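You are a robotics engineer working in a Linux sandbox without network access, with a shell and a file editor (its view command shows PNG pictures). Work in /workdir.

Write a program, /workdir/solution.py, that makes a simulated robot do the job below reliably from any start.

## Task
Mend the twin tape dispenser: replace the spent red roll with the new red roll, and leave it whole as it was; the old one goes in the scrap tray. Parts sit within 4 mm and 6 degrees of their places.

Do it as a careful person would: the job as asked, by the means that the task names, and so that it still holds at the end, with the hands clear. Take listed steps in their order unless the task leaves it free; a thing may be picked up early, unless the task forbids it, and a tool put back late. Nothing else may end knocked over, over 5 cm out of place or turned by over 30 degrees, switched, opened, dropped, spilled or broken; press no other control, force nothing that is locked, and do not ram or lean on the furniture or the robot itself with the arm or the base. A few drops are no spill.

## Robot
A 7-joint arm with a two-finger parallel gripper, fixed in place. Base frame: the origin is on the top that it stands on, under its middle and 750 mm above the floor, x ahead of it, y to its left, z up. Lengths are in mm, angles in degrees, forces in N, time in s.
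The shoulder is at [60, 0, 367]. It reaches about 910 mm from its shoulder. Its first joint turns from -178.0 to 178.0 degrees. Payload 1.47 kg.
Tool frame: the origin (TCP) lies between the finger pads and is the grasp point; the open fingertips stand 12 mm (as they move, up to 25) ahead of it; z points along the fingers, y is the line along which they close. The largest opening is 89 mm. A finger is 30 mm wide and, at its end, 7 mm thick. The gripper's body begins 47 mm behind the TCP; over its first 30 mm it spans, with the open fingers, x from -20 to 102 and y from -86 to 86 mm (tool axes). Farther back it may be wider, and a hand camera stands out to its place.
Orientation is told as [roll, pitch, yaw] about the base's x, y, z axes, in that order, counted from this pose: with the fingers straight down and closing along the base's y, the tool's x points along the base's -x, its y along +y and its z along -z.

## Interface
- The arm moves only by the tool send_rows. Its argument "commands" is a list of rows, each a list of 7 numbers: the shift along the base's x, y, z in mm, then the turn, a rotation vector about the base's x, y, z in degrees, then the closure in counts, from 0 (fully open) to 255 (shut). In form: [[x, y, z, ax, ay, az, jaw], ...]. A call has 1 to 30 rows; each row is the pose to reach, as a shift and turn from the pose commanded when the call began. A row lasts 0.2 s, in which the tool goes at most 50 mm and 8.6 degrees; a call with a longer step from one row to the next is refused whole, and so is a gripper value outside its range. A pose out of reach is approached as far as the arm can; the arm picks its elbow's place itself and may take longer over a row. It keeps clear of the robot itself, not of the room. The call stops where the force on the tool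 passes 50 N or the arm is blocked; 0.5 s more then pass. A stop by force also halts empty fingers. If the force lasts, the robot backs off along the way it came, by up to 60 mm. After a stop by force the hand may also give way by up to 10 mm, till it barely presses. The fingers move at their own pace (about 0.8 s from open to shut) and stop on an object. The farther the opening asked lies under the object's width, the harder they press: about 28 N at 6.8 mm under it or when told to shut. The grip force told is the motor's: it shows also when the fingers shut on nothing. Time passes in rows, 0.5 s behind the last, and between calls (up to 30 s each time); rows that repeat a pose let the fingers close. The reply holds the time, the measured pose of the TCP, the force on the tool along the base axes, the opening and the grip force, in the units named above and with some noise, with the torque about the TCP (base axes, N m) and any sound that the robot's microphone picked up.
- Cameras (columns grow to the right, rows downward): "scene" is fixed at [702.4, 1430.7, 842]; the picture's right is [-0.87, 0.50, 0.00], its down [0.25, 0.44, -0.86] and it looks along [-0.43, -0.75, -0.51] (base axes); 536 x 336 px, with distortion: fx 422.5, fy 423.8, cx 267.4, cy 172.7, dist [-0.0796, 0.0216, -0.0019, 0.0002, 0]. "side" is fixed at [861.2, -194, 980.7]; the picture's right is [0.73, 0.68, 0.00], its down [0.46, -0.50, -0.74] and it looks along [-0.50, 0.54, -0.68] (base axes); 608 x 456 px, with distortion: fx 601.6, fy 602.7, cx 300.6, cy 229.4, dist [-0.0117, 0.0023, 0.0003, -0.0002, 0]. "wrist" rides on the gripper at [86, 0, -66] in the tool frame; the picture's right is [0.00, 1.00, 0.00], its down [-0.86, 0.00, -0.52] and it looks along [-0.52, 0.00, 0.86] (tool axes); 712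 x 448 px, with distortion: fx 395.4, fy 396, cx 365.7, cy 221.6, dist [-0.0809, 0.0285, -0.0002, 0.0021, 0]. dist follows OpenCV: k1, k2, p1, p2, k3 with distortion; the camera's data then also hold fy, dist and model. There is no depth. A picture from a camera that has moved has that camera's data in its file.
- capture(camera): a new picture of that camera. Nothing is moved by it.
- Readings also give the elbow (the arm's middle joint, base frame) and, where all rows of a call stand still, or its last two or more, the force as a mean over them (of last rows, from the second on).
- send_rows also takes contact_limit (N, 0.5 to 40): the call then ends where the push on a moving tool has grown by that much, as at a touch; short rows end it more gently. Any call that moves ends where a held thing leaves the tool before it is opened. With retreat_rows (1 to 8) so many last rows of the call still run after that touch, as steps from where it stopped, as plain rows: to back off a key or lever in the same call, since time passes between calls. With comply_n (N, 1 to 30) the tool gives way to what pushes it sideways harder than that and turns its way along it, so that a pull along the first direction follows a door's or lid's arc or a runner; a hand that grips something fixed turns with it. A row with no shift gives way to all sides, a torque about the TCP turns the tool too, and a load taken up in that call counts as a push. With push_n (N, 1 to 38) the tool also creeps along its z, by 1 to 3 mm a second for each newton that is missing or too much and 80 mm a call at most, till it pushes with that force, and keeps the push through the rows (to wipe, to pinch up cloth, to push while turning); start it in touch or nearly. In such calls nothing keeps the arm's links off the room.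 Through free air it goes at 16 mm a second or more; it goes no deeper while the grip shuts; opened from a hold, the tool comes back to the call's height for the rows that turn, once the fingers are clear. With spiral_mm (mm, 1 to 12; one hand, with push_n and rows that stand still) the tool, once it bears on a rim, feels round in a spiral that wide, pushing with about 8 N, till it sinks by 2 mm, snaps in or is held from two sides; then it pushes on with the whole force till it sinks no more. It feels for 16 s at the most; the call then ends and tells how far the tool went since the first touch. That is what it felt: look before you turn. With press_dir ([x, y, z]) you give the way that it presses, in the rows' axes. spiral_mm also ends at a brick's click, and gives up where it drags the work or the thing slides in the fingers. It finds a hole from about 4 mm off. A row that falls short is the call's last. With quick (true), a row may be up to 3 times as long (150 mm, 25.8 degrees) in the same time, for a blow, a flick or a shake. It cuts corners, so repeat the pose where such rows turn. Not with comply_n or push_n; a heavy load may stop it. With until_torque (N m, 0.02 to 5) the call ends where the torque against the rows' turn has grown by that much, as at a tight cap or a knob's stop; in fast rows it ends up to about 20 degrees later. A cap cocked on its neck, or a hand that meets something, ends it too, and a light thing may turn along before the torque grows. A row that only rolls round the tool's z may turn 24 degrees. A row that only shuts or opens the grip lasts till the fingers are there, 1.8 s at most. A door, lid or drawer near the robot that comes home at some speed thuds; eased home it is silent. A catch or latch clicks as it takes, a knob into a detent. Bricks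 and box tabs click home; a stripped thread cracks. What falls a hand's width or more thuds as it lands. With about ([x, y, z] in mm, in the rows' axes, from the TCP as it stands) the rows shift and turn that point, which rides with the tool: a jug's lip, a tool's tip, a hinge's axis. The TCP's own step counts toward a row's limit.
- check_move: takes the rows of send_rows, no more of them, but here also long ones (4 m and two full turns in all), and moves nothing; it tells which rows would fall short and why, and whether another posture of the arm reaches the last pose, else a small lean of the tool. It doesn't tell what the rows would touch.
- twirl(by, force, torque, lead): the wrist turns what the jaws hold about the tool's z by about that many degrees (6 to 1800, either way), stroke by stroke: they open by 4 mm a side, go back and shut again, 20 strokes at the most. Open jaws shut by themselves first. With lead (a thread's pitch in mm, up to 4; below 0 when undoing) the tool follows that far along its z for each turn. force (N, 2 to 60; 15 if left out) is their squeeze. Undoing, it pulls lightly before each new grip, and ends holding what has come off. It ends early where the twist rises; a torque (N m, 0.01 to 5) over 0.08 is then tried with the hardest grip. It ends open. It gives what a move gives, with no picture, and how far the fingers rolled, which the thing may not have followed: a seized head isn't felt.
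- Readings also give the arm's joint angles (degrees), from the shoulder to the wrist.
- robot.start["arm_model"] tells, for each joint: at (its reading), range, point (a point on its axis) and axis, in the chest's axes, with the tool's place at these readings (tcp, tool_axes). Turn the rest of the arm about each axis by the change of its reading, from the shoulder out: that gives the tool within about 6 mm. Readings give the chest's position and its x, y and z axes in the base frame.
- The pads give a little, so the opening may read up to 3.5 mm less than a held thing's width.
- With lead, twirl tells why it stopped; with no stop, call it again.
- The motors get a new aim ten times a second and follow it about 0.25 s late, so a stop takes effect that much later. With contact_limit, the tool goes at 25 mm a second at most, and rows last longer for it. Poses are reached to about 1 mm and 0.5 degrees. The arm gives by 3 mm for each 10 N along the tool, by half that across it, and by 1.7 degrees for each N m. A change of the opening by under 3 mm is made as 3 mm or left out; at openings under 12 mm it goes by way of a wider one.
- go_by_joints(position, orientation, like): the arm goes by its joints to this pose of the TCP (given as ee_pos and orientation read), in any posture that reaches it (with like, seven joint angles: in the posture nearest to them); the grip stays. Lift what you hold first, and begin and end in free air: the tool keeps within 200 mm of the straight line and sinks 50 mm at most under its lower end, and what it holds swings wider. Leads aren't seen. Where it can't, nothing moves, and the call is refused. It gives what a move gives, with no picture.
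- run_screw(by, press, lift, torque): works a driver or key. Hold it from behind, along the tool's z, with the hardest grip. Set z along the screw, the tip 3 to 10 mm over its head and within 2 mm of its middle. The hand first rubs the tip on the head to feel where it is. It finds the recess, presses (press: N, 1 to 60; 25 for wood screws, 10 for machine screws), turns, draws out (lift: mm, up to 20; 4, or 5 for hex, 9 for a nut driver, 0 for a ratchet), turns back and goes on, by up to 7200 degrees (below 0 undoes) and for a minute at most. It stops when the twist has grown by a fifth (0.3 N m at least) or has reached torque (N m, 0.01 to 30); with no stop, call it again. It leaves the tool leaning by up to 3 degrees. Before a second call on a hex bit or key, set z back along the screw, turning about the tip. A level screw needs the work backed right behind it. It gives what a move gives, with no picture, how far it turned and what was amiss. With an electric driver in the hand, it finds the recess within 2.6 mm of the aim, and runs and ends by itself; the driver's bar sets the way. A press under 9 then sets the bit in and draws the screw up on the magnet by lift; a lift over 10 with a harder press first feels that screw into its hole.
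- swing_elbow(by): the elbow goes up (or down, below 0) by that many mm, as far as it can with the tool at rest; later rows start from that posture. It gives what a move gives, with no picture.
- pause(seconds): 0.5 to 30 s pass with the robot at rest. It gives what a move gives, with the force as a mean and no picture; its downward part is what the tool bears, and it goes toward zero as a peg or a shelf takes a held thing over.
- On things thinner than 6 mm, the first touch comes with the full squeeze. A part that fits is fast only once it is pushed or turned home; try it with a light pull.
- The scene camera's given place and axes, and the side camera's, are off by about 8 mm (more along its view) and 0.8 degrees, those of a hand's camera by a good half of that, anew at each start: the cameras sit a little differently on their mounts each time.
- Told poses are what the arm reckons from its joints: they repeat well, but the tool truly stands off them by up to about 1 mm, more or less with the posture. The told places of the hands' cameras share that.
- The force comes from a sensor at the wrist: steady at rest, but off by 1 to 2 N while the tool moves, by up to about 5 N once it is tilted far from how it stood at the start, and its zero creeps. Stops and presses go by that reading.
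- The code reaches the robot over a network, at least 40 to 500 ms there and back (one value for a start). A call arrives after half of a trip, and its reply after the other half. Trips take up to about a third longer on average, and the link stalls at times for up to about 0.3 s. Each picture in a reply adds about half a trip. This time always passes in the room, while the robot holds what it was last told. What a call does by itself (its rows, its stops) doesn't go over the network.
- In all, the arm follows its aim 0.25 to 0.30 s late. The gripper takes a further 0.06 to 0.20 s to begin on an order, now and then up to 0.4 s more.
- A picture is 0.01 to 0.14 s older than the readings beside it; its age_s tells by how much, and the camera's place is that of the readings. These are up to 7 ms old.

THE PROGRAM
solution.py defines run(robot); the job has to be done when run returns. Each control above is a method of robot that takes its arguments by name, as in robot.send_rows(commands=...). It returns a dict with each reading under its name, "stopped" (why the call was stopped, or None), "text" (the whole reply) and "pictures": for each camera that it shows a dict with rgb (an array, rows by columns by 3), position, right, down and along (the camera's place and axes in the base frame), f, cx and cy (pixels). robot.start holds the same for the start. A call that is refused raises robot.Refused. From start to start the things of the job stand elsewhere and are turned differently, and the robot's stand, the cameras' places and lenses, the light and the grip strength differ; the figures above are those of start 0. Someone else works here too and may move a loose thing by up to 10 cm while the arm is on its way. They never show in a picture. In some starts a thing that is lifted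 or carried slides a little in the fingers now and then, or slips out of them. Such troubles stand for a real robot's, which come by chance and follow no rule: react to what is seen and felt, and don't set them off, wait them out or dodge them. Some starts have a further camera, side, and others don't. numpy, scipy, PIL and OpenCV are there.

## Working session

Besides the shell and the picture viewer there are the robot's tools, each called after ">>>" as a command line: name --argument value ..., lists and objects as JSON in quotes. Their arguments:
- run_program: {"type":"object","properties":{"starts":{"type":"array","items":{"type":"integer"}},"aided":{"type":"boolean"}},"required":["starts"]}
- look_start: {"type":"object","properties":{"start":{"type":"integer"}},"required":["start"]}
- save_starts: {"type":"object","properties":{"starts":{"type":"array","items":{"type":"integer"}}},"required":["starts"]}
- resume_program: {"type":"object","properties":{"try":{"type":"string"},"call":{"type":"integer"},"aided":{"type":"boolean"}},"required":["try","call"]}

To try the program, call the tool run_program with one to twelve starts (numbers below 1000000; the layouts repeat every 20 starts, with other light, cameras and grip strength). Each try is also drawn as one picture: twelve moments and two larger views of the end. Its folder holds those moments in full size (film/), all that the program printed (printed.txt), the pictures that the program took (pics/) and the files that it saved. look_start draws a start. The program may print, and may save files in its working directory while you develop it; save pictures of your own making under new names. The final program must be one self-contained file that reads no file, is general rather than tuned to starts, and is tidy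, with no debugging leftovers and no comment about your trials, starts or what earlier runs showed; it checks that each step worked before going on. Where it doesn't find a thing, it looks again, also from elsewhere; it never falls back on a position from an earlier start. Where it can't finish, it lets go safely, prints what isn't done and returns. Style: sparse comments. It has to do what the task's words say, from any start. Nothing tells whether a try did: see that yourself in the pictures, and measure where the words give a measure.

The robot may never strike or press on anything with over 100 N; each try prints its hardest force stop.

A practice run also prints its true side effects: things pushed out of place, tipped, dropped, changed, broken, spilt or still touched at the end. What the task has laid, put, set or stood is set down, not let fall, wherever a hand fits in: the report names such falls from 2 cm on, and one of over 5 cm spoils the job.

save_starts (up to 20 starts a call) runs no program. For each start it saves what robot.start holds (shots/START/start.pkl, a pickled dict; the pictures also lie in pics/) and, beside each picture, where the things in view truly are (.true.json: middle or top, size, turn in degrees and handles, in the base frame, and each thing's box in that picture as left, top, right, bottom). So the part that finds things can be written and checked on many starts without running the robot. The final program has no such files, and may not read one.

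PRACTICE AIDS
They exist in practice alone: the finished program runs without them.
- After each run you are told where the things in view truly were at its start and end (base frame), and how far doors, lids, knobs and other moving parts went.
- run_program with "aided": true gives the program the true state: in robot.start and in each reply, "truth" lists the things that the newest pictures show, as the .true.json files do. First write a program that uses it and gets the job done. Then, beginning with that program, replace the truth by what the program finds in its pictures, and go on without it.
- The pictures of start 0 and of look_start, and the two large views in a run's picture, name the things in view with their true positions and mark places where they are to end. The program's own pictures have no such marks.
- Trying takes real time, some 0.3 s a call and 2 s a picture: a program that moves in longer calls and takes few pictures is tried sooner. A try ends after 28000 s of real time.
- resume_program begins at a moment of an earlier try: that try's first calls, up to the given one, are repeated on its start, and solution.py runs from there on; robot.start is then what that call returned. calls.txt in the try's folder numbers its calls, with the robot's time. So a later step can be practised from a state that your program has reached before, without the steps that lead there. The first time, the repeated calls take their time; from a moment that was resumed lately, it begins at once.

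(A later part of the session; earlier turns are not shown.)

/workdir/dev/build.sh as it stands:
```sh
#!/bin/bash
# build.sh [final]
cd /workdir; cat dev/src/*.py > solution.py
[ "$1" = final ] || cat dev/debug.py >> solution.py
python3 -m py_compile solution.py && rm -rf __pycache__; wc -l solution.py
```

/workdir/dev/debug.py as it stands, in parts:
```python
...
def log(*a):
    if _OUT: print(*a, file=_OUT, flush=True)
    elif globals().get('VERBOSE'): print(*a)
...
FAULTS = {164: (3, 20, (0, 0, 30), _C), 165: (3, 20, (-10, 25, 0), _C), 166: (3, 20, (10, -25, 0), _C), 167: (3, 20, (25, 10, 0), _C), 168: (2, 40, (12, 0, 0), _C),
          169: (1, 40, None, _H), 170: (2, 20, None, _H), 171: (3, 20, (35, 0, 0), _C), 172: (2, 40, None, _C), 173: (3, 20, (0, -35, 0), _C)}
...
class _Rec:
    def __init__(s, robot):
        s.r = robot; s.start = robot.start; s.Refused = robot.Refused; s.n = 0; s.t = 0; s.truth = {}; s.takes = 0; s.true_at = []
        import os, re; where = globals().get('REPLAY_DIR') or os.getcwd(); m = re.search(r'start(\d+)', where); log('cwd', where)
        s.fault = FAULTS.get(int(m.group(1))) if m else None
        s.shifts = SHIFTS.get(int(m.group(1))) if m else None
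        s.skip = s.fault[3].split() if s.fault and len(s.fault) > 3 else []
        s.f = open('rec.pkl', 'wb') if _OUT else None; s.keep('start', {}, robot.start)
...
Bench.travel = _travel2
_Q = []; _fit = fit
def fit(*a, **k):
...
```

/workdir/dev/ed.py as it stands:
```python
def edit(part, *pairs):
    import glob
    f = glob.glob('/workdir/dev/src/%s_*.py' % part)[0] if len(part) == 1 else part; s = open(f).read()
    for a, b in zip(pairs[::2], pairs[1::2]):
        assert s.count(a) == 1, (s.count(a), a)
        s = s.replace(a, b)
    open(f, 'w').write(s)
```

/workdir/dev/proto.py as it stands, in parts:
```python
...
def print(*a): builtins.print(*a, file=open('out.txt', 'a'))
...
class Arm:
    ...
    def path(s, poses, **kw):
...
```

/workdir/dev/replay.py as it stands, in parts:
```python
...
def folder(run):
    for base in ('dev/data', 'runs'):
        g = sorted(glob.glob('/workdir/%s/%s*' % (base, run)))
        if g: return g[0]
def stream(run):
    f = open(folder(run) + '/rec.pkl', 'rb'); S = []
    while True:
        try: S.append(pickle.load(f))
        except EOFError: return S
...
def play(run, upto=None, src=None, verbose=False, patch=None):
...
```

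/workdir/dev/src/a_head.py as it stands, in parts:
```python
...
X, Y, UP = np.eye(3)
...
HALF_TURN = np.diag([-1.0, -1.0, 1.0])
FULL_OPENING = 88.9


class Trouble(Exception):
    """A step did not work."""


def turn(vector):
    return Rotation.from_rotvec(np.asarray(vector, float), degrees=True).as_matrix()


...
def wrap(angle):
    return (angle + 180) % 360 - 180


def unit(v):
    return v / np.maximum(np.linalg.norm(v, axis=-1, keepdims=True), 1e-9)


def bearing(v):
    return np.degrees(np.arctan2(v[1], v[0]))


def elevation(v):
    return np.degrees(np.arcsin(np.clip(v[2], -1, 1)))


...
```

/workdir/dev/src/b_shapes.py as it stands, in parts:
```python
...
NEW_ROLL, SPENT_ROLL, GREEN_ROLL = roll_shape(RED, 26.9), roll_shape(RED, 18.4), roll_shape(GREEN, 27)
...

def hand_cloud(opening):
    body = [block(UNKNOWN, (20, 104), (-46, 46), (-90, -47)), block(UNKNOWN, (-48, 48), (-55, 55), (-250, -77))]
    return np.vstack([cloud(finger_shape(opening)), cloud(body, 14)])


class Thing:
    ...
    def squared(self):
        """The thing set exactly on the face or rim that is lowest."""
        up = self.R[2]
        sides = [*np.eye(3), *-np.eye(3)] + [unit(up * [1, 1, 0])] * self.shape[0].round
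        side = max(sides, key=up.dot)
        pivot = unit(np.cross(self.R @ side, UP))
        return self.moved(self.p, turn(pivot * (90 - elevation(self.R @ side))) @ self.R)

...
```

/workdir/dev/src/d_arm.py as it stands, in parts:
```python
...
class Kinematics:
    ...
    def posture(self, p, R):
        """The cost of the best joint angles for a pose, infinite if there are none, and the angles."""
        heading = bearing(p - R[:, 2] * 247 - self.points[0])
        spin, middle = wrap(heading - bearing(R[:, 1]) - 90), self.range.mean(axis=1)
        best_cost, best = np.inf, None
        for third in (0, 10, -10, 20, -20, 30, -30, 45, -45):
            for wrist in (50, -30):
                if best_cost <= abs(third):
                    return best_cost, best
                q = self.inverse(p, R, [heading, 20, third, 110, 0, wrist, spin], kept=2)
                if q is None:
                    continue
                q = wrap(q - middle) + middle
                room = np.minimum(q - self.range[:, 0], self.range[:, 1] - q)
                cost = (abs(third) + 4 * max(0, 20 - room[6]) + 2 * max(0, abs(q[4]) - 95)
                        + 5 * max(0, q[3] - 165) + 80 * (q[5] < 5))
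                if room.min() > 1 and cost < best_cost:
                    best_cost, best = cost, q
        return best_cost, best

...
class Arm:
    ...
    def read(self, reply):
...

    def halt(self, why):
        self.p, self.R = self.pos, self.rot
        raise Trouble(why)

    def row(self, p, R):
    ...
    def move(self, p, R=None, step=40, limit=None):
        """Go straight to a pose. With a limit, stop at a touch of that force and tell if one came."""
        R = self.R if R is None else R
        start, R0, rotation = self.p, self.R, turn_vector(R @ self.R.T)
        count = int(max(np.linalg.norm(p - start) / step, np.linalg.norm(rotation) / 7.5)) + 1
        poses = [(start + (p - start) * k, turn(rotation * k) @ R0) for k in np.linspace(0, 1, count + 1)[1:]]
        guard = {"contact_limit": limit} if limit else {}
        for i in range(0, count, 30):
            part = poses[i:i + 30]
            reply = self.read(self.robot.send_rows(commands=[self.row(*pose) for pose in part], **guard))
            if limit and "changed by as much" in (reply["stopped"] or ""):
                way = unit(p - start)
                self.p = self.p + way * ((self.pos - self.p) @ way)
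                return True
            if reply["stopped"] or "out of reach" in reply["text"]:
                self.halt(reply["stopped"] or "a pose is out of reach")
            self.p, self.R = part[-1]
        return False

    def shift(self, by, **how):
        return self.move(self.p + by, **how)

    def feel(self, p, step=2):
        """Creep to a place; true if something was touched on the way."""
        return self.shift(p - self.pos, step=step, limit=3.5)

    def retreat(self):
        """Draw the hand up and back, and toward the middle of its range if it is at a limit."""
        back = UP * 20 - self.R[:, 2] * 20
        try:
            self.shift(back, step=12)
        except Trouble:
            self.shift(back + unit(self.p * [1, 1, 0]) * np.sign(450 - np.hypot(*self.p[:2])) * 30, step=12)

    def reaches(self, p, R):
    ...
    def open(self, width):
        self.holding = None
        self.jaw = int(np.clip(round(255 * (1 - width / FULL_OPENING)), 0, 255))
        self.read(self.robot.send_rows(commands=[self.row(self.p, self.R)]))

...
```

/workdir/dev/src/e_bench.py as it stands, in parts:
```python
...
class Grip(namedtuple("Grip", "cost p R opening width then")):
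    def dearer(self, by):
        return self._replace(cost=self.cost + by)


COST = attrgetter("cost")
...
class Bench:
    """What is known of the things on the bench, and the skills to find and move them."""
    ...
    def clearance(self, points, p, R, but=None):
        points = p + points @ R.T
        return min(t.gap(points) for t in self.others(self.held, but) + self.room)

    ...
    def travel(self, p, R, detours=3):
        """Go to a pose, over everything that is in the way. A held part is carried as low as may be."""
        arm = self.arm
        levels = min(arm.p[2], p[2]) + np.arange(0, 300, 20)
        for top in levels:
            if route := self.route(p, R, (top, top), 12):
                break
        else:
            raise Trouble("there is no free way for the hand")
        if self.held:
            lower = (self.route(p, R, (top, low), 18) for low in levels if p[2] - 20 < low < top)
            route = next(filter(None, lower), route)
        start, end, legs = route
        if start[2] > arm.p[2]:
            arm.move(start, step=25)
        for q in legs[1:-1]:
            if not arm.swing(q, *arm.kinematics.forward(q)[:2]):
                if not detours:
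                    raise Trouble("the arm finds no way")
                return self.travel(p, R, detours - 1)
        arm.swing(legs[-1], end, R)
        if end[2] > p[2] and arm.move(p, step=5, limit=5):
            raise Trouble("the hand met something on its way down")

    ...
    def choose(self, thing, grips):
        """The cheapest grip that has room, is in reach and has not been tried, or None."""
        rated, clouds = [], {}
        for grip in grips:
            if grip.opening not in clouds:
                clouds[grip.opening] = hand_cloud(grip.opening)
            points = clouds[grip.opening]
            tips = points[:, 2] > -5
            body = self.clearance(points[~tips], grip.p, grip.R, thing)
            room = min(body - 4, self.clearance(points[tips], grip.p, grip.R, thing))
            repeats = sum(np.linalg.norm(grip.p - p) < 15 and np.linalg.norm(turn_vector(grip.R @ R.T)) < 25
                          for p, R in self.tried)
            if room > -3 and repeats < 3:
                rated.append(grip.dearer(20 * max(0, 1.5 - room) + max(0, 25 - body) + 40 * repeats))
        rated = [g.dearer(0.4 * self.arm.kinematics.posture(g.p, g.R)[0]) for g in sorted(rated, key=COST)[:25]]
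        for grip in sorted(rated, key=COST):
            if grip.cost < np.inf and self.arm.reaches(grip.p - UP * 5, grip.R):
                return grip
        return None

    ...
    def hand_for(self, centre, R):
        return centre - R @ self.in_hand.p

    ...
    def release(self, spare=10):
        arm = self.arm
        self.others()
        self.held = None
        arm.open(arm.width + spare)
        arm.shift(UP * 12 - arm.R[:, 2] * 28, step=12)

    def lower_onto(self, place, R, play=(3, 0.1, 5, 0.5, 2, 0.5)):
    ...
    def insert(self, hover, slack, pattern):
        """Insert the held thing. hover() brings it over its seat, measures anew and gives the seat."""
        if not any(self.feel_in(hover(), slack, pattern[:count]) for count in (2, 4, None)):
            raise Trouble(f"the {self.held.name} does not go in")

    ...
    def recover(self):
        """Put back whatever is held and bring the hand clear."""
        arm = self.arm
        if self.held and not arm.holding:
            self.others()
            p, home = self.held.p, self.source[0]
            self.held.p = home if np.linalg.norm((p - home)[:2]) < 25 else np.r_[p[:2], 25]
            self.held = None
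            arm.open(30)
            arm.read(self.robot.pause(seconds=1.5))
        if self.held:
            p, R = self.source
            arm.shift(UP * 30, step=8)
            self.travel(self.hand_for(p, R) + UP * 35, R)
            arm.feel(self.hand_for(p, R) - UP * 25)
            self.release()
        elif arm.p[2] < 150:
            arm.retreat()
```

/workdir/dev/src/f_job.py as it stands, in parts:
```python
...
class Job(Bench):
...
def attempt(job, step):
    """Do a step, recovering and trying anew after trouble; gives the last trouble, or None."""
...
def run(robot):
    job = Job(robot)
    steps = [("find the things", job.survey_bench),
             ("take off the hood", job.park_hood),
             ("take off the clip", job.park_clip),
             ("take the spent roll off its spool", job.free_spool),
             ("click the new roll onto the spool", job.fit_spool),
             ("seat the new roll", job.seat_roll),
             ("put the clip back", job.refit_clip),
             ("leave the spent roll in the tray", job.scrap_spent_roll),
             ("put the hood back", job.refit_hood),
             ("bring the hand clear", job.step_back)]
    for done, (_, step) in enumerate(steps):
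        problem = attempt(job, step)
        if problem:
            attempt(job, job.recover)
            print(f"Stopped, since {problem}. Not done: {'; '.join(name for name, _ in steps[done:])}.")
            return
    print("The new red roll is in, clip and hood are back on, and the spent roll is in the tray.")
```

```bash
cd /workdir && cat dev/odd.py; cat > /tmp/b.py <<'E'
import sys; sys.path.insert(0,'dev')
from replay import *
import glob,os,re
np.set_printoptions(precision=0, suppress=True, linewidth=200)
for d in sorted(set(os.path.basename(x) for x in glob.glob('runs/03[79]*')+glob.glob('runs/04[35]*'))):
    try: S=stream(d)
    except Exception as e: continue
    steps=[(int(m.group(2)),m.group(1)) for m in re.finditer(r'^([A-Z_]+) (\d+)',open(folder(d)+'/out.txt').read(),re.M)]
    st=lambda i:[s for n,s in steps if n<i][-1]
    out={}; q0=None
    for i,(n,k,r) in enumerate(S):
        if isinstance(r,dict) and 'joint angles' in r and i:
            q=np.array(r['joint angles'])
            if q[3]>170: out.setdefault((st(i),'j4'),[]).append((i,round(q[3])))
            if q[5]<5: out.setdefault((st(i),'flip'),[]).append(i)
            if n=='send_rows' and q0 is not None and abs(q[2]-q0[2])>25: out.setdefault((st(i),'swivel'),[]).append((i,round(q[2]-q0[2]),round(r['elbow'][2])))
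            q0=q
    print(d,int(d.split('start')[1])%20,out)
E
python3 /tmp/b.py; grep -h "choose.*lean 57" runs/0[34]*/out.txt | awk '{print $4,$5,$6,$7}' | sort | uniq -c
```

```text
import sys; sys.path.insert(0,'/workdir/dev')
from replay import *
for run in sys.argv[1:]:
    print(run)
    for i,(n,k,d) in enumerate(stream(run)):
        if isinstance(d,str): print('  ',i,n,'REFUSED',d[:60], np.round(k.get('like',[])).astype(int)); continue
        if n=='go_by_joints':
            q=np.array(d['joint angles']); l=np.array(k['like'])
            if q[5]<5 or abs(q[6])>165 or abs(q[2])>35 or np.abs(q-l).max()>25: print('  ',i,l.round().astype(int),q.round().astype(int))
037_start141 1 {('SURVEY_BENCH', 'j4'): [(25, 177)], ('FIT_SPOOL', 'j4'): [(112, 172), (118, 171), (120, 171), (124, 172)], ('FIT_SPOOL', 'flip'): [121, 122, 123], ('FIT_SPOOL', 'swivel'): [(121, 26, 631), (124, -32, 663)]}
037_start142 2 {('SURVEY_BENCH', 'j4'): [(25, 177)], ('FIT_SPOOL', 'j4'): [(140, 177), (146, 172), (148, 172), (152, 171)], ('FIT_SPOOL', 'swivel'): [(152, -72, 645)]}
037_start144 4 {}
037_start145 5 {('FIT_SPOOL', 'flip'): [127, 128, 129]}
037_start147 7 {('FIT_SPOOL', 'flip'): [126, 127, 128]}
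037_start149 9 {('FIT_SPOOL', 'flip'): [124, 125, 126]}
037_start150 10 {('FIT_SPOOL', 'flip'): [201, 202]}
037_start151 11 {}
037_start152 12 {}
037_start154 14 {('FIT_SPOOL', 'flip'): [123, 124]}
039_start156 16 {('SURVEY_BENCH', 'j4'): [(25, 172)], ('FIT_SPOOL', 'flip'): [161, 162, 163]}
039_start158 18 {('FIT_SPOOL', 'flip'): [163, 164]}
039_start159 19 {('SURVEY_BENCH', 'j4'): [(26, 178)], ('FIT_SPOOL', 'j4'): [(121, 170), (123, 170), (127, 170), (134, 171), (136, 171), (140, 171)], ('FIT_SPOOL', 'flip'): [124, 125, 126, 134, 136, 137, 138, 139], ('FIT_SPOOL', 'swivel'): [(124, -41, 625), (127, 43, 655), (137, -29, 630), (140, 34, 656)]}
039_start160 0 {('SURVEY_BENCH', 'j4'): [(25, 172)], ('FIT_SPOOL', 'j4'): [(112, 171)], ('FIT_SPOOL', 'flip'): [121, 122, 123]}
039_start161 1 {('SURVEY_BENCH', 'j4'): [(25, 177)], ('FIT_SPOOL', 'j4'): [(112, 172), (118, 171), (120, 171), (124, 172)], ('FIT_SPOOL', 'flip'): [121, 122, 123], ('FIT_SPOOL', 'swivel'): [(121, 26, 630), (124, -34, 663)]}
039_start162 2 {('SURVEY_BENCH', 'j4'): [(25, 176)], ('FIT_SPOOL', 'j4'): [(112, 176), (118, 170), (120, 170), (124, 171)]}
039_start163 3 {('FIT_SPOOL', 'flip'): [123, 124, 125]}
043_start174 14 {}
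043_start176 16 {}
043_start200 0 {('SURVEY_BENCH', 'j4'): [(23, 171)], ('FIT_SPOOL', 'j4'): [(113, 171)], ('FIT_SPOOL', 'flip'): [122, 123, 124]}
043_start208 8 {('SURVEY_BENCH', 'j4'): [(26, 175)], ('FREE_SPOOL', 'flip'): [76, 77], ('FIT_SPOOL', 'j4'): [(115, 176), (118, 176), (125, 176)], ('FIT_SPOOL', 'flip'): [140]}
043_start213 13 {('SURVEY_BENCH', 'j4'): [(23, 178)], ('FIT_SPOOL', 'j4'): [(114, 179), (116, 170), (119, 170), (120, 172), (122, 172), (126, 172)], ('FIT_SPOOL', 'flip'): [123, 124, 125]}
043_start215 15 {}
045_start174 14 {}
045_start203 3 {('FIT_SPOOL', 'flip'): [121, 122, 123]}
045_start206 6 {('SURVEY_BENCH', 'j4'): [(22, 171)], ('FIT_SPOOL', 'j4'): [(109, 172), (115, 171), (117, 171), (121, 172)], ('FIT_SPOOL', 'flip'): [118, 119, 120], ('FIT_SPOOL', 'swivel'): [(118, 30, 630), (121, -32, 663)]}
045_start215 15 {}
045_start216 16 {('FIT_SPOOL', 'flip'): [120, 121, 122]}
045_start228 8 {('SURVEY_BENCH', 'j4'): [(25, 175)], ('FREE_SPOOL', 'flip'): [75, 76], ('FIT_SPOOL', 'j4'): [(113, 176), (116, 176), (124, 172), (126, 172), (127, 172), (128, 172), (129, 172), (165, 170), (166, 170)], ('SEAT_ROLL', 'j4'): [(174, 173), (175, 170), (177, 170), (178, 170), (179, 170), (180, 173), (181, 175), (182, 174), (183, 174), (184, 174), (185, 174), (186, 174), (187, 174), (188, 174)], ('SEAT_ROLL', 'swivel'): [(178, -59, 467)], ('RECOVER', 'j4'): [(189, 174), (190, 174), (191, 174), (192, 174), (193, 174), (194, 174), (195, 174), (196, 174)]}
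      1 az 160 lean 57
      1 az 169 lean 57
      1 az 176 lean 57
      1 az 40 lean 57
      1 az 41 lean 57
      2 az 44 lean 57
      2 az 45 lean 57
      2 az 46 lean 57
      3 az 47 lean 57
      4 az 48 lean 57
      1 az 49 lean 57
      5 az 50 lean 57
      1 az 51 lean 57
      2 az 52 lean 57
      2 az 53 lean 57
      1 az 54 lean 57
      2 az 55 lean 57
      1 az 56 lean 57
      1 az 57 lean 57
      1 az 61 lean 57
      1 az 68 lean 57
```

```bash
cd /workdir && cp -r dev/src dev/keep/src_045 && cat dev/ed.py && cat > /tmp/e.py <<'E'
import sys; sys.path.insert(0,'/workdir/dev')
from ed import edit
edit('a', '''    """A step did not work."""
''', '''    """A step did not work."""


class OutOfReach(Trouble):
    """The arm fell short of a pose."""
''')
edit('d', '''    def halt(self, why):
        self.p, self.R = self.pos, self.rot
        raise Trouble(why)
''', '''    def halt(self, why, kind=Trouble):
        self.p, self.R = self.pos, self.rot
        raise kind(why)
''', '''            if reply["stopped"] or "out of reach" in reply["text"]:
                self.halt(reply["stopped"] or "a pose is out of reach")
''', '''            if "out of reach" in reply["text"]:
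                self.halt("a pose is out of reach", OutOfReach)
            if reply["stopped"]:
                self.halt(reply["stopped"])
''', '''    def retreat(self):
        """Draw the hand up and back, and toward the middle of its range if it is at a limit."""
        back = UP * 20 - self.R[:, 2] * 20
        try:
            self.shift(back, step=12)
        except Trouble:
            self.shift(back + unit(self.p * [1, 1, 0]) * np.sign(450 - np.hypot(*self.p[:2])) * 30, step=12)
''', '''    def lift(self, height, back=0, step=12):
        """Draw the hand up and back, veering toward the middle of its range if it comes to a limit."""
        goal, R = self.p + UP * height - self.R[:, 2] * back, self.R
        wrist = (goal - R[:, 2] * WRIST_LENGTH) * [1, 1, 0]
        try:
            self.move(goal, step=step)
        except OutOfReach:
            self.move(goal + unit(wrist) * np.sign(450 - np.linalg.norm(wrist)) * 30, R, step=12)
''', 'R[:, 2] * 247', 'R[:, 2] * WRIST_LENGTH')
edit('a', 'FULL_OPENING = 88.9\n', 'FULL_OPENING, WRIST_LENGTH = 88.9, 247\n')
edit('e', '            arm.move(start, step=25)\n', '            arm.lift(start[2] - arm.p[2], step=25)\n',
'        arm.shift(UP * 12 - arm.R[:, 2] * 28, step=12)\n', '        arm.lift(12, back=28)\n',
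'''            p, R = self.source
            arm.shift(UP * 30, step=8)
            self.travel(self.hand_for(p, R) + UP * 35, R)
            arm.feel(self.hand_for(p, R) - UP * 25)
            self.release()
        elif arm.p[2] < 150:
            arm.retreat()
''', '''            p, R = self.source
            if arm.p[2] < self.hand_for(p, R)[2] + 50:
                arm.lift(25, step=8)
            self.travel(self.hand_for(p, R) + UP * 35, R)
            self.let_go()
        elif arm.p[2] < 150:
            arm.lift(20, back=20)

    def let_go(self):
        """Set what is held down right where the hand is."""
        if self.held:
            self.arm.feel(self.arm.pos * [1, 1, 0], step=3)
            self.release()
''')
edit('f', '''            attempt(job, job.recover)
''', '''            attempt(job, job.let_go if attempt(job, job.recover) else job.step_back)
''')
E
python3 /tmp/e.py; grep -n "shift(UP \* [0-9]" dev/src/*.py
```

```text
def edit(part, *pairs):
    import glob
    f = glob.glob('/workdir/dev/src/%s_*.py' % part)[0] if len(part) == 1 else part; s = open(f).read()
    for a, b in zip(pairs[::2], pairs[1::2]):
        assert s.count(a) == 1, (s.count(a), a)
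        s = s.replace(a, b)
    open(f, 'w').write(s)
dev/src/e_bench.py:303:        arm.shift(UP * 25, step=5)
dev/src/e_bench.py:332:            arm.shift(UP * 0.7)
dev/src/e_bench.py:387:            arm.shift(UP * 5)
dev/src/e_bench.py:408:        arm.shift(UP * 30)
dev/src/f_job.py:87:        self.arm.shift(UP * 60, step=12)
dev/src/f_job.py:94:        self.arm.shift(UP * 30, step=12)
dev/src/f_job.py:98:        self.arm.shift(UP * 25, step=8)
dev/src/f_job.py:180:        arm.shift(UP * 30, step=12)
dev/src/f_job.py:211:            self.arm.shift(UP * 20, step=12)
dev/src/f_job.py:279:        self.arm.shift(UP * 30, step=12)
dev/src/f_job.py:313:        self.arm.shift(UP * 30, step=12)
```

```bash
cd /workdir && sed -i 's/shift(UP \* \([0-9]*\), step=12)/lift(\1)/; s/shift(UP \* 25, step=8)/lift(25, step=8)/' dev/src/f_job.py && python3 - <<'E'
import sys; sys.path.insert(0,'/workdir/dev')
from ed import edit
edit('f', '''            attempt(job, job.let_go if attempt(job, job.recover) else job.step_back)
''', '''            if attempt(job, job.recover):
                attempt(job, job.let_go)
''')
edit('e', '        arm.shift(UP * 25, step=5)\n', '        arm.lift(25, step=5)\n', '        arm.shift(UP * 30)\n', '        arm.lift(30, step=40)\n')
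E
grep -n "lift(" dev/src/*.py; dev/build.sh
```

```text
dev/src/d_arm.py:125:    def lift(self, height, back=0, step=12):
dev/src/e_bench.py:90:            arm.lift(start[2] - arm.p[2], step=25)
dev/src/e_bench.py:303:        arm.lift(25, step=5)
dev/src/e_bench.py:366:        arm.lift(12, back=28)
dev/src/e_bench.py:408:        arm.lift(30, step=40)
dev/src/e_bench.py:424:                arm.lift(25, step=8)
dev/src/e_bench.py:428:            arm.lift(20, back=20)
dev/src/f_job.py:87:        self.arm.lift(60)
dev/src/f_job.py:94:        self.arm.lift(30)
dev/src/f_job.py:98:        self.arm.lift(25, step=8)
dev/src/f_job.py:180:        arm.lift(30)
dev/src/f_job.py:211:            self.arm.lift(20)
dev/src/f_job.py:279:        self.arm.lift(30)
dev/src/f_job.py:313:        self.arm.lift(30)
1611 solution.py
```

>>> run_program --starts '[228]' --aided true

```text
start 228: the program ran to its end; ended at 417 s after 283 calls; force stops 0; side effects: none; picture: runs/046_start228/film.png
truly, at the start (base frame, mm): ribbed spool middle [391.0, 20.0, 54.0], turned -25.0 degrees; ribbed spool middle [329.0, 20.0, 54.0], turned -24.0 degrees; green roll middle [391.0, 20.0, 54.0], turned -25.0 degrees; spool clip middle [391.0, 20.0, 74.0], turned 0.0 degrees; red roll middle [263.0, 123.0, 17.0], turned 114.0 degrees; spool clip middle [329.0, 20.0, 74.0], turned 0.0 degrees; dust hood middle [360.0, 21.0, 77.0], turned 0.0 degrees; spent red roll middle [329.0, 20.0, 54.0], turned -24.0 degrees; scrap tray top [522.0, 10.0, 14.0], turned 0.0 degrees; full tape roll middle [343.0, 267.0, 6.0], turned 0.0 degrees; twin tape dispenser middle [360.0, 0.0, 37.0], turned 0.0 degrees; tape spool middle [174.0, 198.0, 33.0], turned 28.0 degrees; nearly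 used-up tape roll middle [171.0, 198.0, 33.0], turned 16.0 degrees; tape dispenser leaflet middle [698.0, 255.0, 133.0], turned 5.0 degrees; tape work board middle [380.0, 20.0, 5.0], turned 0.0 degrees; tape dispenser middle [174.0, 184.0, 22.0], turned 1.0 degrees
truly, at the end (base frame, mm): ribbed spool middle [391.0, 20.0, 54.0], turned 90.0 degrees; ribbed spool middle [329.0, 21.0, 54.0], turned -90.0 degrees; green roll middle [391.0, 20.0, 54.0], turned 90.0 degrees; spool clip middle [391.0, 20.0, 74.0], turned 0.0 degrees; red roll middle [329.0, 21.0, 54.0], turned 90.0 degrees; spool clip middle [329.0, 20.0, 74.0], turned 0.0 degrees; dust hood middle [360.0, 21.0, 77.0], turned 0.0 degrees; spent red roll middle [523.0, 47.0, 24.0], turned 71.0 degrees; scrap tray top [522.0, 10.0, 14.0], turned 0.0 degrees; twin tape dispenser middle [360.0, 0.0, 37.0], turned 0.0 degrees; tape work board middle [380.0, 20.0, 5.0], turned 0.0 degrees; scrap tray middle [522.0, 10.0, 24.0], turned 0.0 degrees; tape spool middle [174.0, 198.0, 33.0], turned 28.0 degrees; nearly used-up tape roll middle [171.0, 198.0, 33.0], turned 16.0 degrees; tape dispenser middle [174.0, 184.0, 22.0], turned 1.0 degrees; full tape roll middle [343.0, 267.0, 6.0], turned 0.0 degrees
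truly, parts that move: top pedestal drawer slides from 0 (shut) to 405 (open) mm: 0 at the start, 0 to 0 on the way, 0 at the end; cable hatch flap turns from 0 (shut) to 100 (open) degrees: 37 at the start, 37 to 37 on the way, 37 at the end
The new red roll is in, clip and hood are back on, and the spent roll is in the tray.
```

```bash
cd /workdir && python3 dev/sum.py 046; python3 dev/replay.py 046_start228 177 192; python3 dev/odd.py 046_start228
```

```text
== 046_start228
  survey_be  22 28.0 spot True 0.94/1 new roll at [-96.7 125.2 9.6] rise -90 err [ 0.3 2.3 -7.4] tilt 16
  survey_be  26 32.0 spot True 0.92/2 new roll at [-96.4 122.5 16.1] rise -75 err [ 0.7 -0.4 -0.9] tilt 16
  fit_spool  114 169.5 spot True 0.93/2 new roll at [-96.2 122.7 16.4] rise -74 err [ 0.7 -0.3 -0.6] tilt 16
  refit_hoo  274 403.6 feel True short [-0.2 -0.3 4.9] f [-1.6 1.1 0.5]
177 send_rows 1 rows -> [ 3.1  3.9  0.   0.   0.   0.  72. ] {} | 257.2 [313.8, 6.9, 120.0] [0.3, 1.1, 0.4] 63.3  
178 send_rows 11 rows -> [  7.4   9.1 -29.3   0.    0.    0.   72. ] {'contact_limit': 3.5} | 262.0 [321.4, 15.8, 90.4] [0.3, 0.9, 0.4] 63.3  
179 send_rows 1 rows -> [  0.   0.   0.   0.   0.   0. 255.] {} | 263.7 [321.4, 15.8, 90.5] [0.4, 1.0, 0.7] 54.0  
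180 send_rows 4 rows -> [  0.   0.  25.   0.   0.   0. 255.] {} | 265.2 [321.2, 15.8, 115.2] [0.1, 1.0, -0.3] 54.0  
181 send_rows 2 rows -> [  0.    0.   49.1   0.    0.    0.  255. ] {} | 266.9 [321.0, 16.3, 165.1] [0.3, 1.1, -0.2] 54.0  
182 go_by_joints {'position': [347.0, 10.0, 164.0], 'orientation': [-52.0, 35.0, -177.0], 'like': [52.0, 68.0, -86.0, 157.0, 94.0, 127.0, -122.0]} | 268.4 [346.5, 9.9, 163.9] [-0.2, 1.2, -0.3] 54.0  
183 go_by_joints {'position': [372.0, 4.0, 164.0], 'orientation': [-63.0, 3.0, 172.0], 'like': [41.0, 58.0, -78.0, 143.0, 83.0, 121.0, -89.0]} | 269.9 [372.2, 4.4, 164.5] [0.3, 0.9, 0.0] 54.0  
184 go_by_joints {'position': [422.0, -8.0, 164.0], 'orientation': [-53.0, -44.0, 160.0], 'like': [19.0, 43.0, -53.0, 121.0, 65.0, 106.0, -31.0]} | 271.8 [422.4, -8.2, 164.3] [0.4, 1.0, -0.3] 54.0  
185 go_by_joints {'position': [473.0, -19.0, 164.0], 'orientation': [-13.0, -52.0, 119.0], 'like': [1.0, 32.0, -27.0, 115.0, 51.0, 86.0, 12.0]} | 273.4 [472.9, -20.0, 164.3] [0.0, 1.1, -0.4] 54.0  
186 go_by_joints {'position': [523.0, -31.0, 164.0], 'orientation': [-0.0, -34.0, 90.0], 'like': [-17.0, 21.0, 0.0, 121.0, 40.0, 56.0, 45.0]} | 275.0 [523.1, -30.7, 164.3] [0.0, 1.1, -0.3] 54.0  
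187 send_rows 17 rows -> [  0.   0. -80.   0.   0.   0. 255.] {'contact_limit': 5} | 279.0 [523.2, -31.0, 84.4] [0.0, 1.0, -0.1] 54.0  
188 capture {'camera': 'wrist'} | None None None None  
189 send_rows 1 rows -> [  0.1  -0.1   0.    0.    0.    0.  255. ] {} | 280.1 [523.0, -31.1, 84.4] [0.1, 0.9, -0.2] 54.0  
190 send_rows 24 rows -> [  0.2  -0.1 -46.8   0.    0.    0.  255. ] {'contact_limit': 3.5} | 284.6 [523.6, -31.4, 49.7] [0.5, 0.8, 0.4] 54.0 stopped in row 20: the force on the tool changed by as much  
191 send_rows 1 rows -> [ 0.  0.  0.  0.  0.  0. 71.] {} | 285.9 [523.5, -31.4, 49.6] [0.1, 1.0, 0.0] 63.6  
192 send_rows 4 rows -> [  0.  -15.6  35.3   0.    0.    0.   71. ] {} | 287.3 [522.8, -46.5, 84.6] [0.3, 1.1, 0.2] 63.6  
046_start228
   174 [ -41   -1    0  171   80   58 -168] [ -28   -1  -13  171   80   58 -168]
   182 [  52   68  -86  157   94  127 -122] [  52   69  -86  158   94  128 -122]
   183 [ 41  58 -78 143  83 121 -89] [ 39  54 -76 143  81 117 -88]
   184 [ 19  43 -53 121  65 106 -31] [ 17  41 -51 122  64 104 -30]
   222 [  4  29 -11 130 -22  -9  36] [  4  29 -12 130 -22  -9  36]
   223 [-23  52   0 124 -50 -58   3] [-24  52   1 125 -50 -57   3]
```

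```bash
cd /workdir && for d in runs/03[79]* runs/04[356]* dev/data/*; do n=$(ls $d/pics 2>/dev/null | wc -l); [ $n -gt 30 ] && echo -n "$d:$n "; done; echo; df -h /workdir | tail -1
```

```text
runs/037_start141:134 runs/037_start142:164 runs/037_start144:124 runs/037_start145:128 runs/037_start147:126 runs/037_start149:126 runs/037_start150:148 runs/037_start151:124 runs/037_start152:124 runs/037_start154:124 runs/039_start156:176 runs/039_start158:144 runs/039_start159:94 runs/039_start160:134 runs/039_start161:130 runs/039_start162:130 runs/039_start163:126 runs/043_start174:124 runs/043_start176:98 runs/043_start200:128 runs/043_start208:146 runs/043_start213:132 runs/043_start215:182 runs/045_start174:88 runs/045_start203:124 runs/045_start206:124 runs/045_start215:124 runs/045_start216:132 runs/045_start228:88 runs/046_start228:128 dev/data/037_start141:134 dev/data/037_start142:164 dev/data/037_start144:124 dev/data/037_start145:128 dev/data/037_start147:126 dev/data/037_start149:126 dev/data/037_start150:148 dev/data/037_start151:124 dev/data/037_start152:124 dev/data/037_start154:124 dev/data/039_start156:176 dev/data/039_start159:94 dev/data/039_start163:126 dev/data/040_start165:76 dev/data/040_start167:80 dev/data/040_start168:54 dev/data/040_start169:46 dev/data/042_start174:216 dev/data/043_start208:146 dev/data/043_start215:182 dev/data/045_start228:88 
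/dev/vda        252G  5.5G   76G   7% /
```

```bash
cd /workdir && cat > dev/alt.py <<'E'
import sys; sys.path.insert(0,'/workdir/dev')
from replay import *
np.set_printoptions(precision=0, suppress=True, linewidth=220)
def patch(G):
    B=G['Bench']; old=B.choose
    def choose(s, thing, grips):
        grips=list(grips)
        if len(grips)>3:
            hand_cloud=G['hand_cloud']; K=s.arm.kinematics; rated=[]; clouds={}
            for grip in grips:
                if grip.opening not in clouds: clouds[grip.opening]=hand_cloud(grip.opening)
                points=clouds[grip.opening]; tips=points[:,2]>-5
                body=s.clearance(points[~tips],grip.p,grip.R,thing); room=min(body-4,s.clearance(points[tips],grip.p,grip.R,thing))
                if room>-3: rated.append(grip.dearer(20*max(0,1.5-room)+max(0,25-body)))
            rows=[]
            for g in sorted(rated,key=lambda g:g.cost)[:25]:
                c,q=K.posture(g.p,g.R); c2,q2=K.posture(g.p+[0,0,70],g.R)
                rows.append((g,c,q,c2,q2))
            d=lambda r:'az %4.0f lean %3.0f base %3.0f post %3.0f/%3.0f j4 %s j6 %s'%(G['wrap'](G['bearing'](r[0].R[:,1])+90-s.yaw),G['elevation'](r[0].R[:,0]),r[0].cost,r[1],r[3],[round(q[3]) if q is not None else None for q in (r[2],r[4])],[round(q[5]) if q is not None else None for q in (r[2],r[4])])
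            if rows:
                a=min(rows,key=lambda r:r[0].cost+0.4*r[1]); b=min(rows,key=lambda r:r[0].cost+0.4*(r[1]+r[3]))
                print(RUN,thing.name,'|',d(a),'| SAME' if a is b else '| -> '+d(b),file=sys.stderr,flush=True)
        return old(s,thing,grips)
    B.choose=choose
for RUN in sys.argv[1:]:
    play(RUN,patch=patch)
E
(python3 dev/alt.py 037_start141 037_start142 037_start144 037_start145 037_start147 037_start149 037_start150 037_start151 037_start152 037_start154 > /tmp/alt1.txt 2>&1 &) ; timeout 570 python3 dev/alt.py 043_start200 045_start203 045_start206 043_start208 046_start228 043_start213 045_start215 045_start216 039_start158 039_start159 > /tmp/alt2.txt 2>&1; cat /tmp/alt1.txt /tmp/alt2.txt | cut -c1-200
```

```text
037_start141 new roll | az  -32 lean   0 base  14 post  20/ 38 j4 [159, 173] j6 [7, 15] | SAME
037_start141 spool | az    2 lean   0 base  -7 post   0/  0 j4 [116, 117] j6 [29, 38] | SAME
037_start141 new roll | az   46 lean  57 base  36 post  71/ 14 j4 [153, 159] j6 [57, 59] | SAME
037_start142 new roll | az   -1 lean   0 base  13 post  22/ 55 j4 [160, 176] j6 [7, 13] | SAME
037_start142 spool | az   -1 lean   0 base  -7 post   0/  0 j4 [111, 111] j6 [32, 40] | SAME
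037_start142 spool | az   -7 lean   0 base  -6 post   0/  0 j4 [109, 110] j6 [32, 40] | SAME
037_start142 new roll | az    0 lean   0 base  13 post   0/  0 j4 [149, 149] j6 [17, 31] | SAME
037_start142 spool | az  -19 lean   0 base   4 post   0/  0 j4 [107, 107] j6 [33, 41] | SAME
037_start142 new roll | az   48 lean  57 base  35 post  39/  1 j4 [138, 143] j6 [61, 65] | SAME
037_start144 new roll | az -107 lean  15 base  32 post   0/  0 j4 [141, 145] j6 [21, 29] | SAME
037_start144 spool | az -129 lean  17 base  11 post   0/  0 j4 [86, 87] j6 [54, 60] | SAME
037_start144 new roll | az   48 lean  57 base  36 post  23/  0 j4 [132, 137] j6 [61, 64] | SAME
037_start145 new roll | az   -1 lean   0 base   2 post  20/  0 j4 [155, 165] j6 [8, 16] | SAME
037_start145 spool | az   -7 lean   0 base  -6 post   0/  0 j4 [113, 114] j6 [30, 39] | SAME
037_start145 new roll | az   45 lean  57 base  36 post  57/  9 j4 [147, 152] j6 [58, 61] | SAME
037_start147 new roll | az  -13 lean   0 base   2 post  20/  0 j4 [155, 165] j6 [8, 16] | SAME
037_start147 spool | az    0 lean   0 base  -7 post   0/  0 j4 [112, 113] j6 [31, 39] | SAME
037_start149 new roll | az  -12 lean   0 base   2 post  20/  0 j4 [154, 163] j6 [9, 17] | SAME
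037_start149 spool | az    3 lean   0 base  -7 post   0/  0 j4 [113, 114] j6 [30, 39] | SAME
037_start149 new roll | az   50 lean  57 base  37 post  51/  7 j4 [144, 149] j6 [59, 63] | SAME
037_start150 spent roll | az -166 lean  30 base  88 post  21/ 24 j4 [118, 118] j6 [57, 66] | -> az   14 lean -15 base 100 post   0/  0 j4 [132, 132] j6 [39, 49]
037_start150 new roll | az   90 lean -19 base  15 post   0/  0 j4 [145, 151] j6 [21, 28] | SAME
037_start150 spool | az   46 lean   0 base   7 post   0/  0 j4 [98, 99] j6 [37, 45] | SAME
037_start150 new roll | az   55 lean  57 base  36 post  29/  0 j4 [134, 138] j6 [61, 65] | SAME
037_start151 new roll | az   -4 lean   0 base   5 post   0/  0 j4 [152, 154] j6 [5, 19] | SAME
037_start151 spool | az    5 lean   0 base  -6 post   0/  0 j4 [98, 99] j6 [37, 45] | SAME
037_start151 new roll | az   47 lean  57 base  35 post  25/  0 j4 [133, 137] j6 [61, 64] | SAME
037_start152 new roll | az   15 lean  15 base  12 post   9/  0 j4 [151, 163] j6 [12, 14] | SAME
037_start152 spool | az   -4 lean   0 base  -7 post   0/  0 j4 [97, 98] j6 [38, 45] | SAME
037_start152 new roll | az   44 lean  57 base  38 post  28/  0 j4 [135, 139] j6 [59, 61] | SAME
037_start154 new roll | az    5 lean   0 base   4 post  10/  0 j4 [155, 161] j6 [5, 17] | SAME
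037_start154 spool | az    4 lean   0 base  -7 post   0/  0 j4 [98, 99] j6 [37, 45] | SAME
037_start154 new roll | az   50 lean  57 base  34 post  22/  0 j4 [131, 135] j6 [62, 65] | SAME
043_start200 new roll | az  -15 lean   0 base   2 post  20/ 23 j4 [158, 170] j6 [7, 15] | SAME
043_start200 spool | az   -5 lean   1 base  -1 post   0/  0 j4 [115, 116] j6 [28, 37] | SAME
043_start200 new roll | az   52 lean  57 base  35 post  45/  6 j4 [146, 148] j6 [40, 64] | SAME
045_start203 new roll | az   -4 lean   0 base   5 post  20/  9 j4 [156, 167] j6 [8, 16] | SAME
045_start203 spool | az  -45 lean  -7 base   2 post   0/  0 j4 [101, 102] j6 [43, 51] | SAME
045_start203 new roll | az   54 lean  57 base  36 post  20/  0 j4 [126, 129] j6 [63, 73] | SAME
045_start206 new roll | az    4 lean   0 base   5 post  20/ 37 j4 [159, 172] j6 [7, 15] | SAME
045_start206 spool | az    6 lean   4 base  -5 post   0/  0 j4 [122, 123] j6 [21, 31] | SAME
045_start206 new roll | az   47 lean  57 base  37 post  80/ 19 j4 [148, 164] j6 [-54, 57] | SAME
043_start208 new roll | az   91 lean -16 base  14 post   0/ 10 j4 [161, 167] j6 [17, 30] | SAME
043_start208 new roll | az -175 lean -15 base  87 post  66/ 10 j4 [144, 156] j6 [10, 5] | SAME
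043_start208 spool | az   -0 lean  -2 base  -3 post   0/  0 j4 [127, 128] j6 [26, 36] | SAME
043_start208 new roll | az  176 lean  57 base  61 post  45/ 56 j4 [115, 118] j6 [87, 93] | -> az  161 lean  57 base  62 post  45/ 45 j4 [118, 120] j6 [82, 88]
046_start228 new roll | az   91 lean -16 base  14 post   0/ 11 j4 [161, 167] j6 [17, 30] | SAME
046_start228 spool | az  -86 lean  -8 base   4 post   0/  0 j4 [128, 129] j6 [25, 34] | SAME
046_start228 new roll | az   53 lean  57 base  37 post  80/ 67 j4 [156, 173] j6 [-50, 58] | SAME
043_start213 new roll | az -120 lean  -7 base  32 post   0/ 51 j4 [162, 175] j6 [7, 18] | -> az  -90 lean -15 base  42 post   0/ 16 j4 [163, 168] j6 [16, 30]
043_start213 spool | az -117 lean  15 base  14 post   0/  0 j4 [106, 107] j6 [40, 48] | SAME
043_start213 new roll | az   41 lean  57 base  36 post  46/  3 j4 [143, 147] j6 [59, 62] | SAME
045_start215 new roll | az  -90 lean  15 base  76 post   0/  0 j4 [131, 135] j6 [21, 28] | SAME
045_start215 spool | az   20 lean  -6 base  -3 post   0/  0 j4 [92, 92] j6 [46, 53] | SAME
045_start215 new roll | az   45 lean  57 base  36 post  28/  0 j4 [135, 139] j6 [60, 62] | SAME
045_start216 new roll | az   -6 lean   0 base   5 post  20/  3 j4 [156, 166] j6 [8, 16] | SAME
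045_start216 spool | az   -4 lean   1 base  -5 post   0/  0 j4 [103, 104] j6 [34, 42] | SAME
045_start216 new roll | az   53 lean  57 base  35 post  45/  0 j4 [142, 147] j6 [58, 60] | SAME
039_start158 spent roll | az   83 lean   0 base   8 post   0/  0 j4 [110, 111] j6 [30, 38] | SAME
039_start158 new roll | az  -10 lean   0 base   2 post  10/  0 j4 [153, 158] j6 [6, 18] | SAME
039_start158 spool | az  -54 lean -10 base   2 post   0/  0 j4 [102, 102] j6 [45, 53] | SAME
039_start158 new roll | az   40 lean  57 base  37 post  45/  2 j4 [142, 147] j6 [59, 62] | SAME
039_start159 new roll | az   -2 lean   0 base  34 post  20/ 37 j4 [159, 172] j6 [7, 15] | SAME
039_start159 new roll | az   -2 lean   0 base  34 post  20/ 37 j4 [159, 172] j6 [7, 15] | SAME
039_start159 new roll | az   -2 lean   0 base  34 post  20/ 37 j4 [159, 172] j6 [7, 15] | SAME
039_start159 new roll | az   -2 lean   0 base  34 post  20/ 37 j4 [159, 172] j6 [7, 15] | SAME
039_start159 new roll | az   -2 lean   0 base  34 post  20/ 37 j4 [159, 172] j6 [7, 15] | SAME
039_start159 new roll | az   -2 lean   0 base  34 post  20/ 37 j4 [159, 172] j6 [7, 15] | SAME
```

```bash
cd /workdir && python3 - <<'E'
import sys; sys.path.insert(0,'/workdir/dev')
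from ed import edit
edit('e', '''        rated = [g.dearer(0.4 * self.arm.kinematics.posture(g.p, g.R)[0]) for g in sorted(rated, key=COST)[:25]]
''', '''        posture = self.arm.kinematics.posture
        rated = [g.dearer(0.4 * posture(g.p, g.R)[0] + 0.01 * posture(g.p + UP * 70, g.R)[0] ** 2)
                 for g in sorted(rated, key=COST)[:25]]
''')
edit('/workdir/dev/debug.py', '''_Q = []; _fit = fit''', '''_stand = Job.put_in_tray
def _stand2(s, *a):
    if s.robot.number == 248 and s.held is s.new: s.arm.lift(90); log('!! lifted', s.arm.pos, s.arm.joints)
    return _stand(s, *a)
Job.put_in_tray = _stand2
_choose = Bench.choose
Bench.choose = lambda s, t, g: _choose(s, t, [k for k in g if s.robot.number != 248 or t.shape is NEW_ROLL or t is not s.new or elevation(k.R[:, 0]) < 50 or abs(wrap(bearing(k.R[:, 1]) + 90 - s.yaw) - 50) < 9])
_Q = []; _fit = fit''', "        s.fault = FAULTS", "        s.number = int(m.group(1)) if m else None\n        s.fault = FAULTS")
E
dev/build.sh
```

```text
1621 solution.py
```

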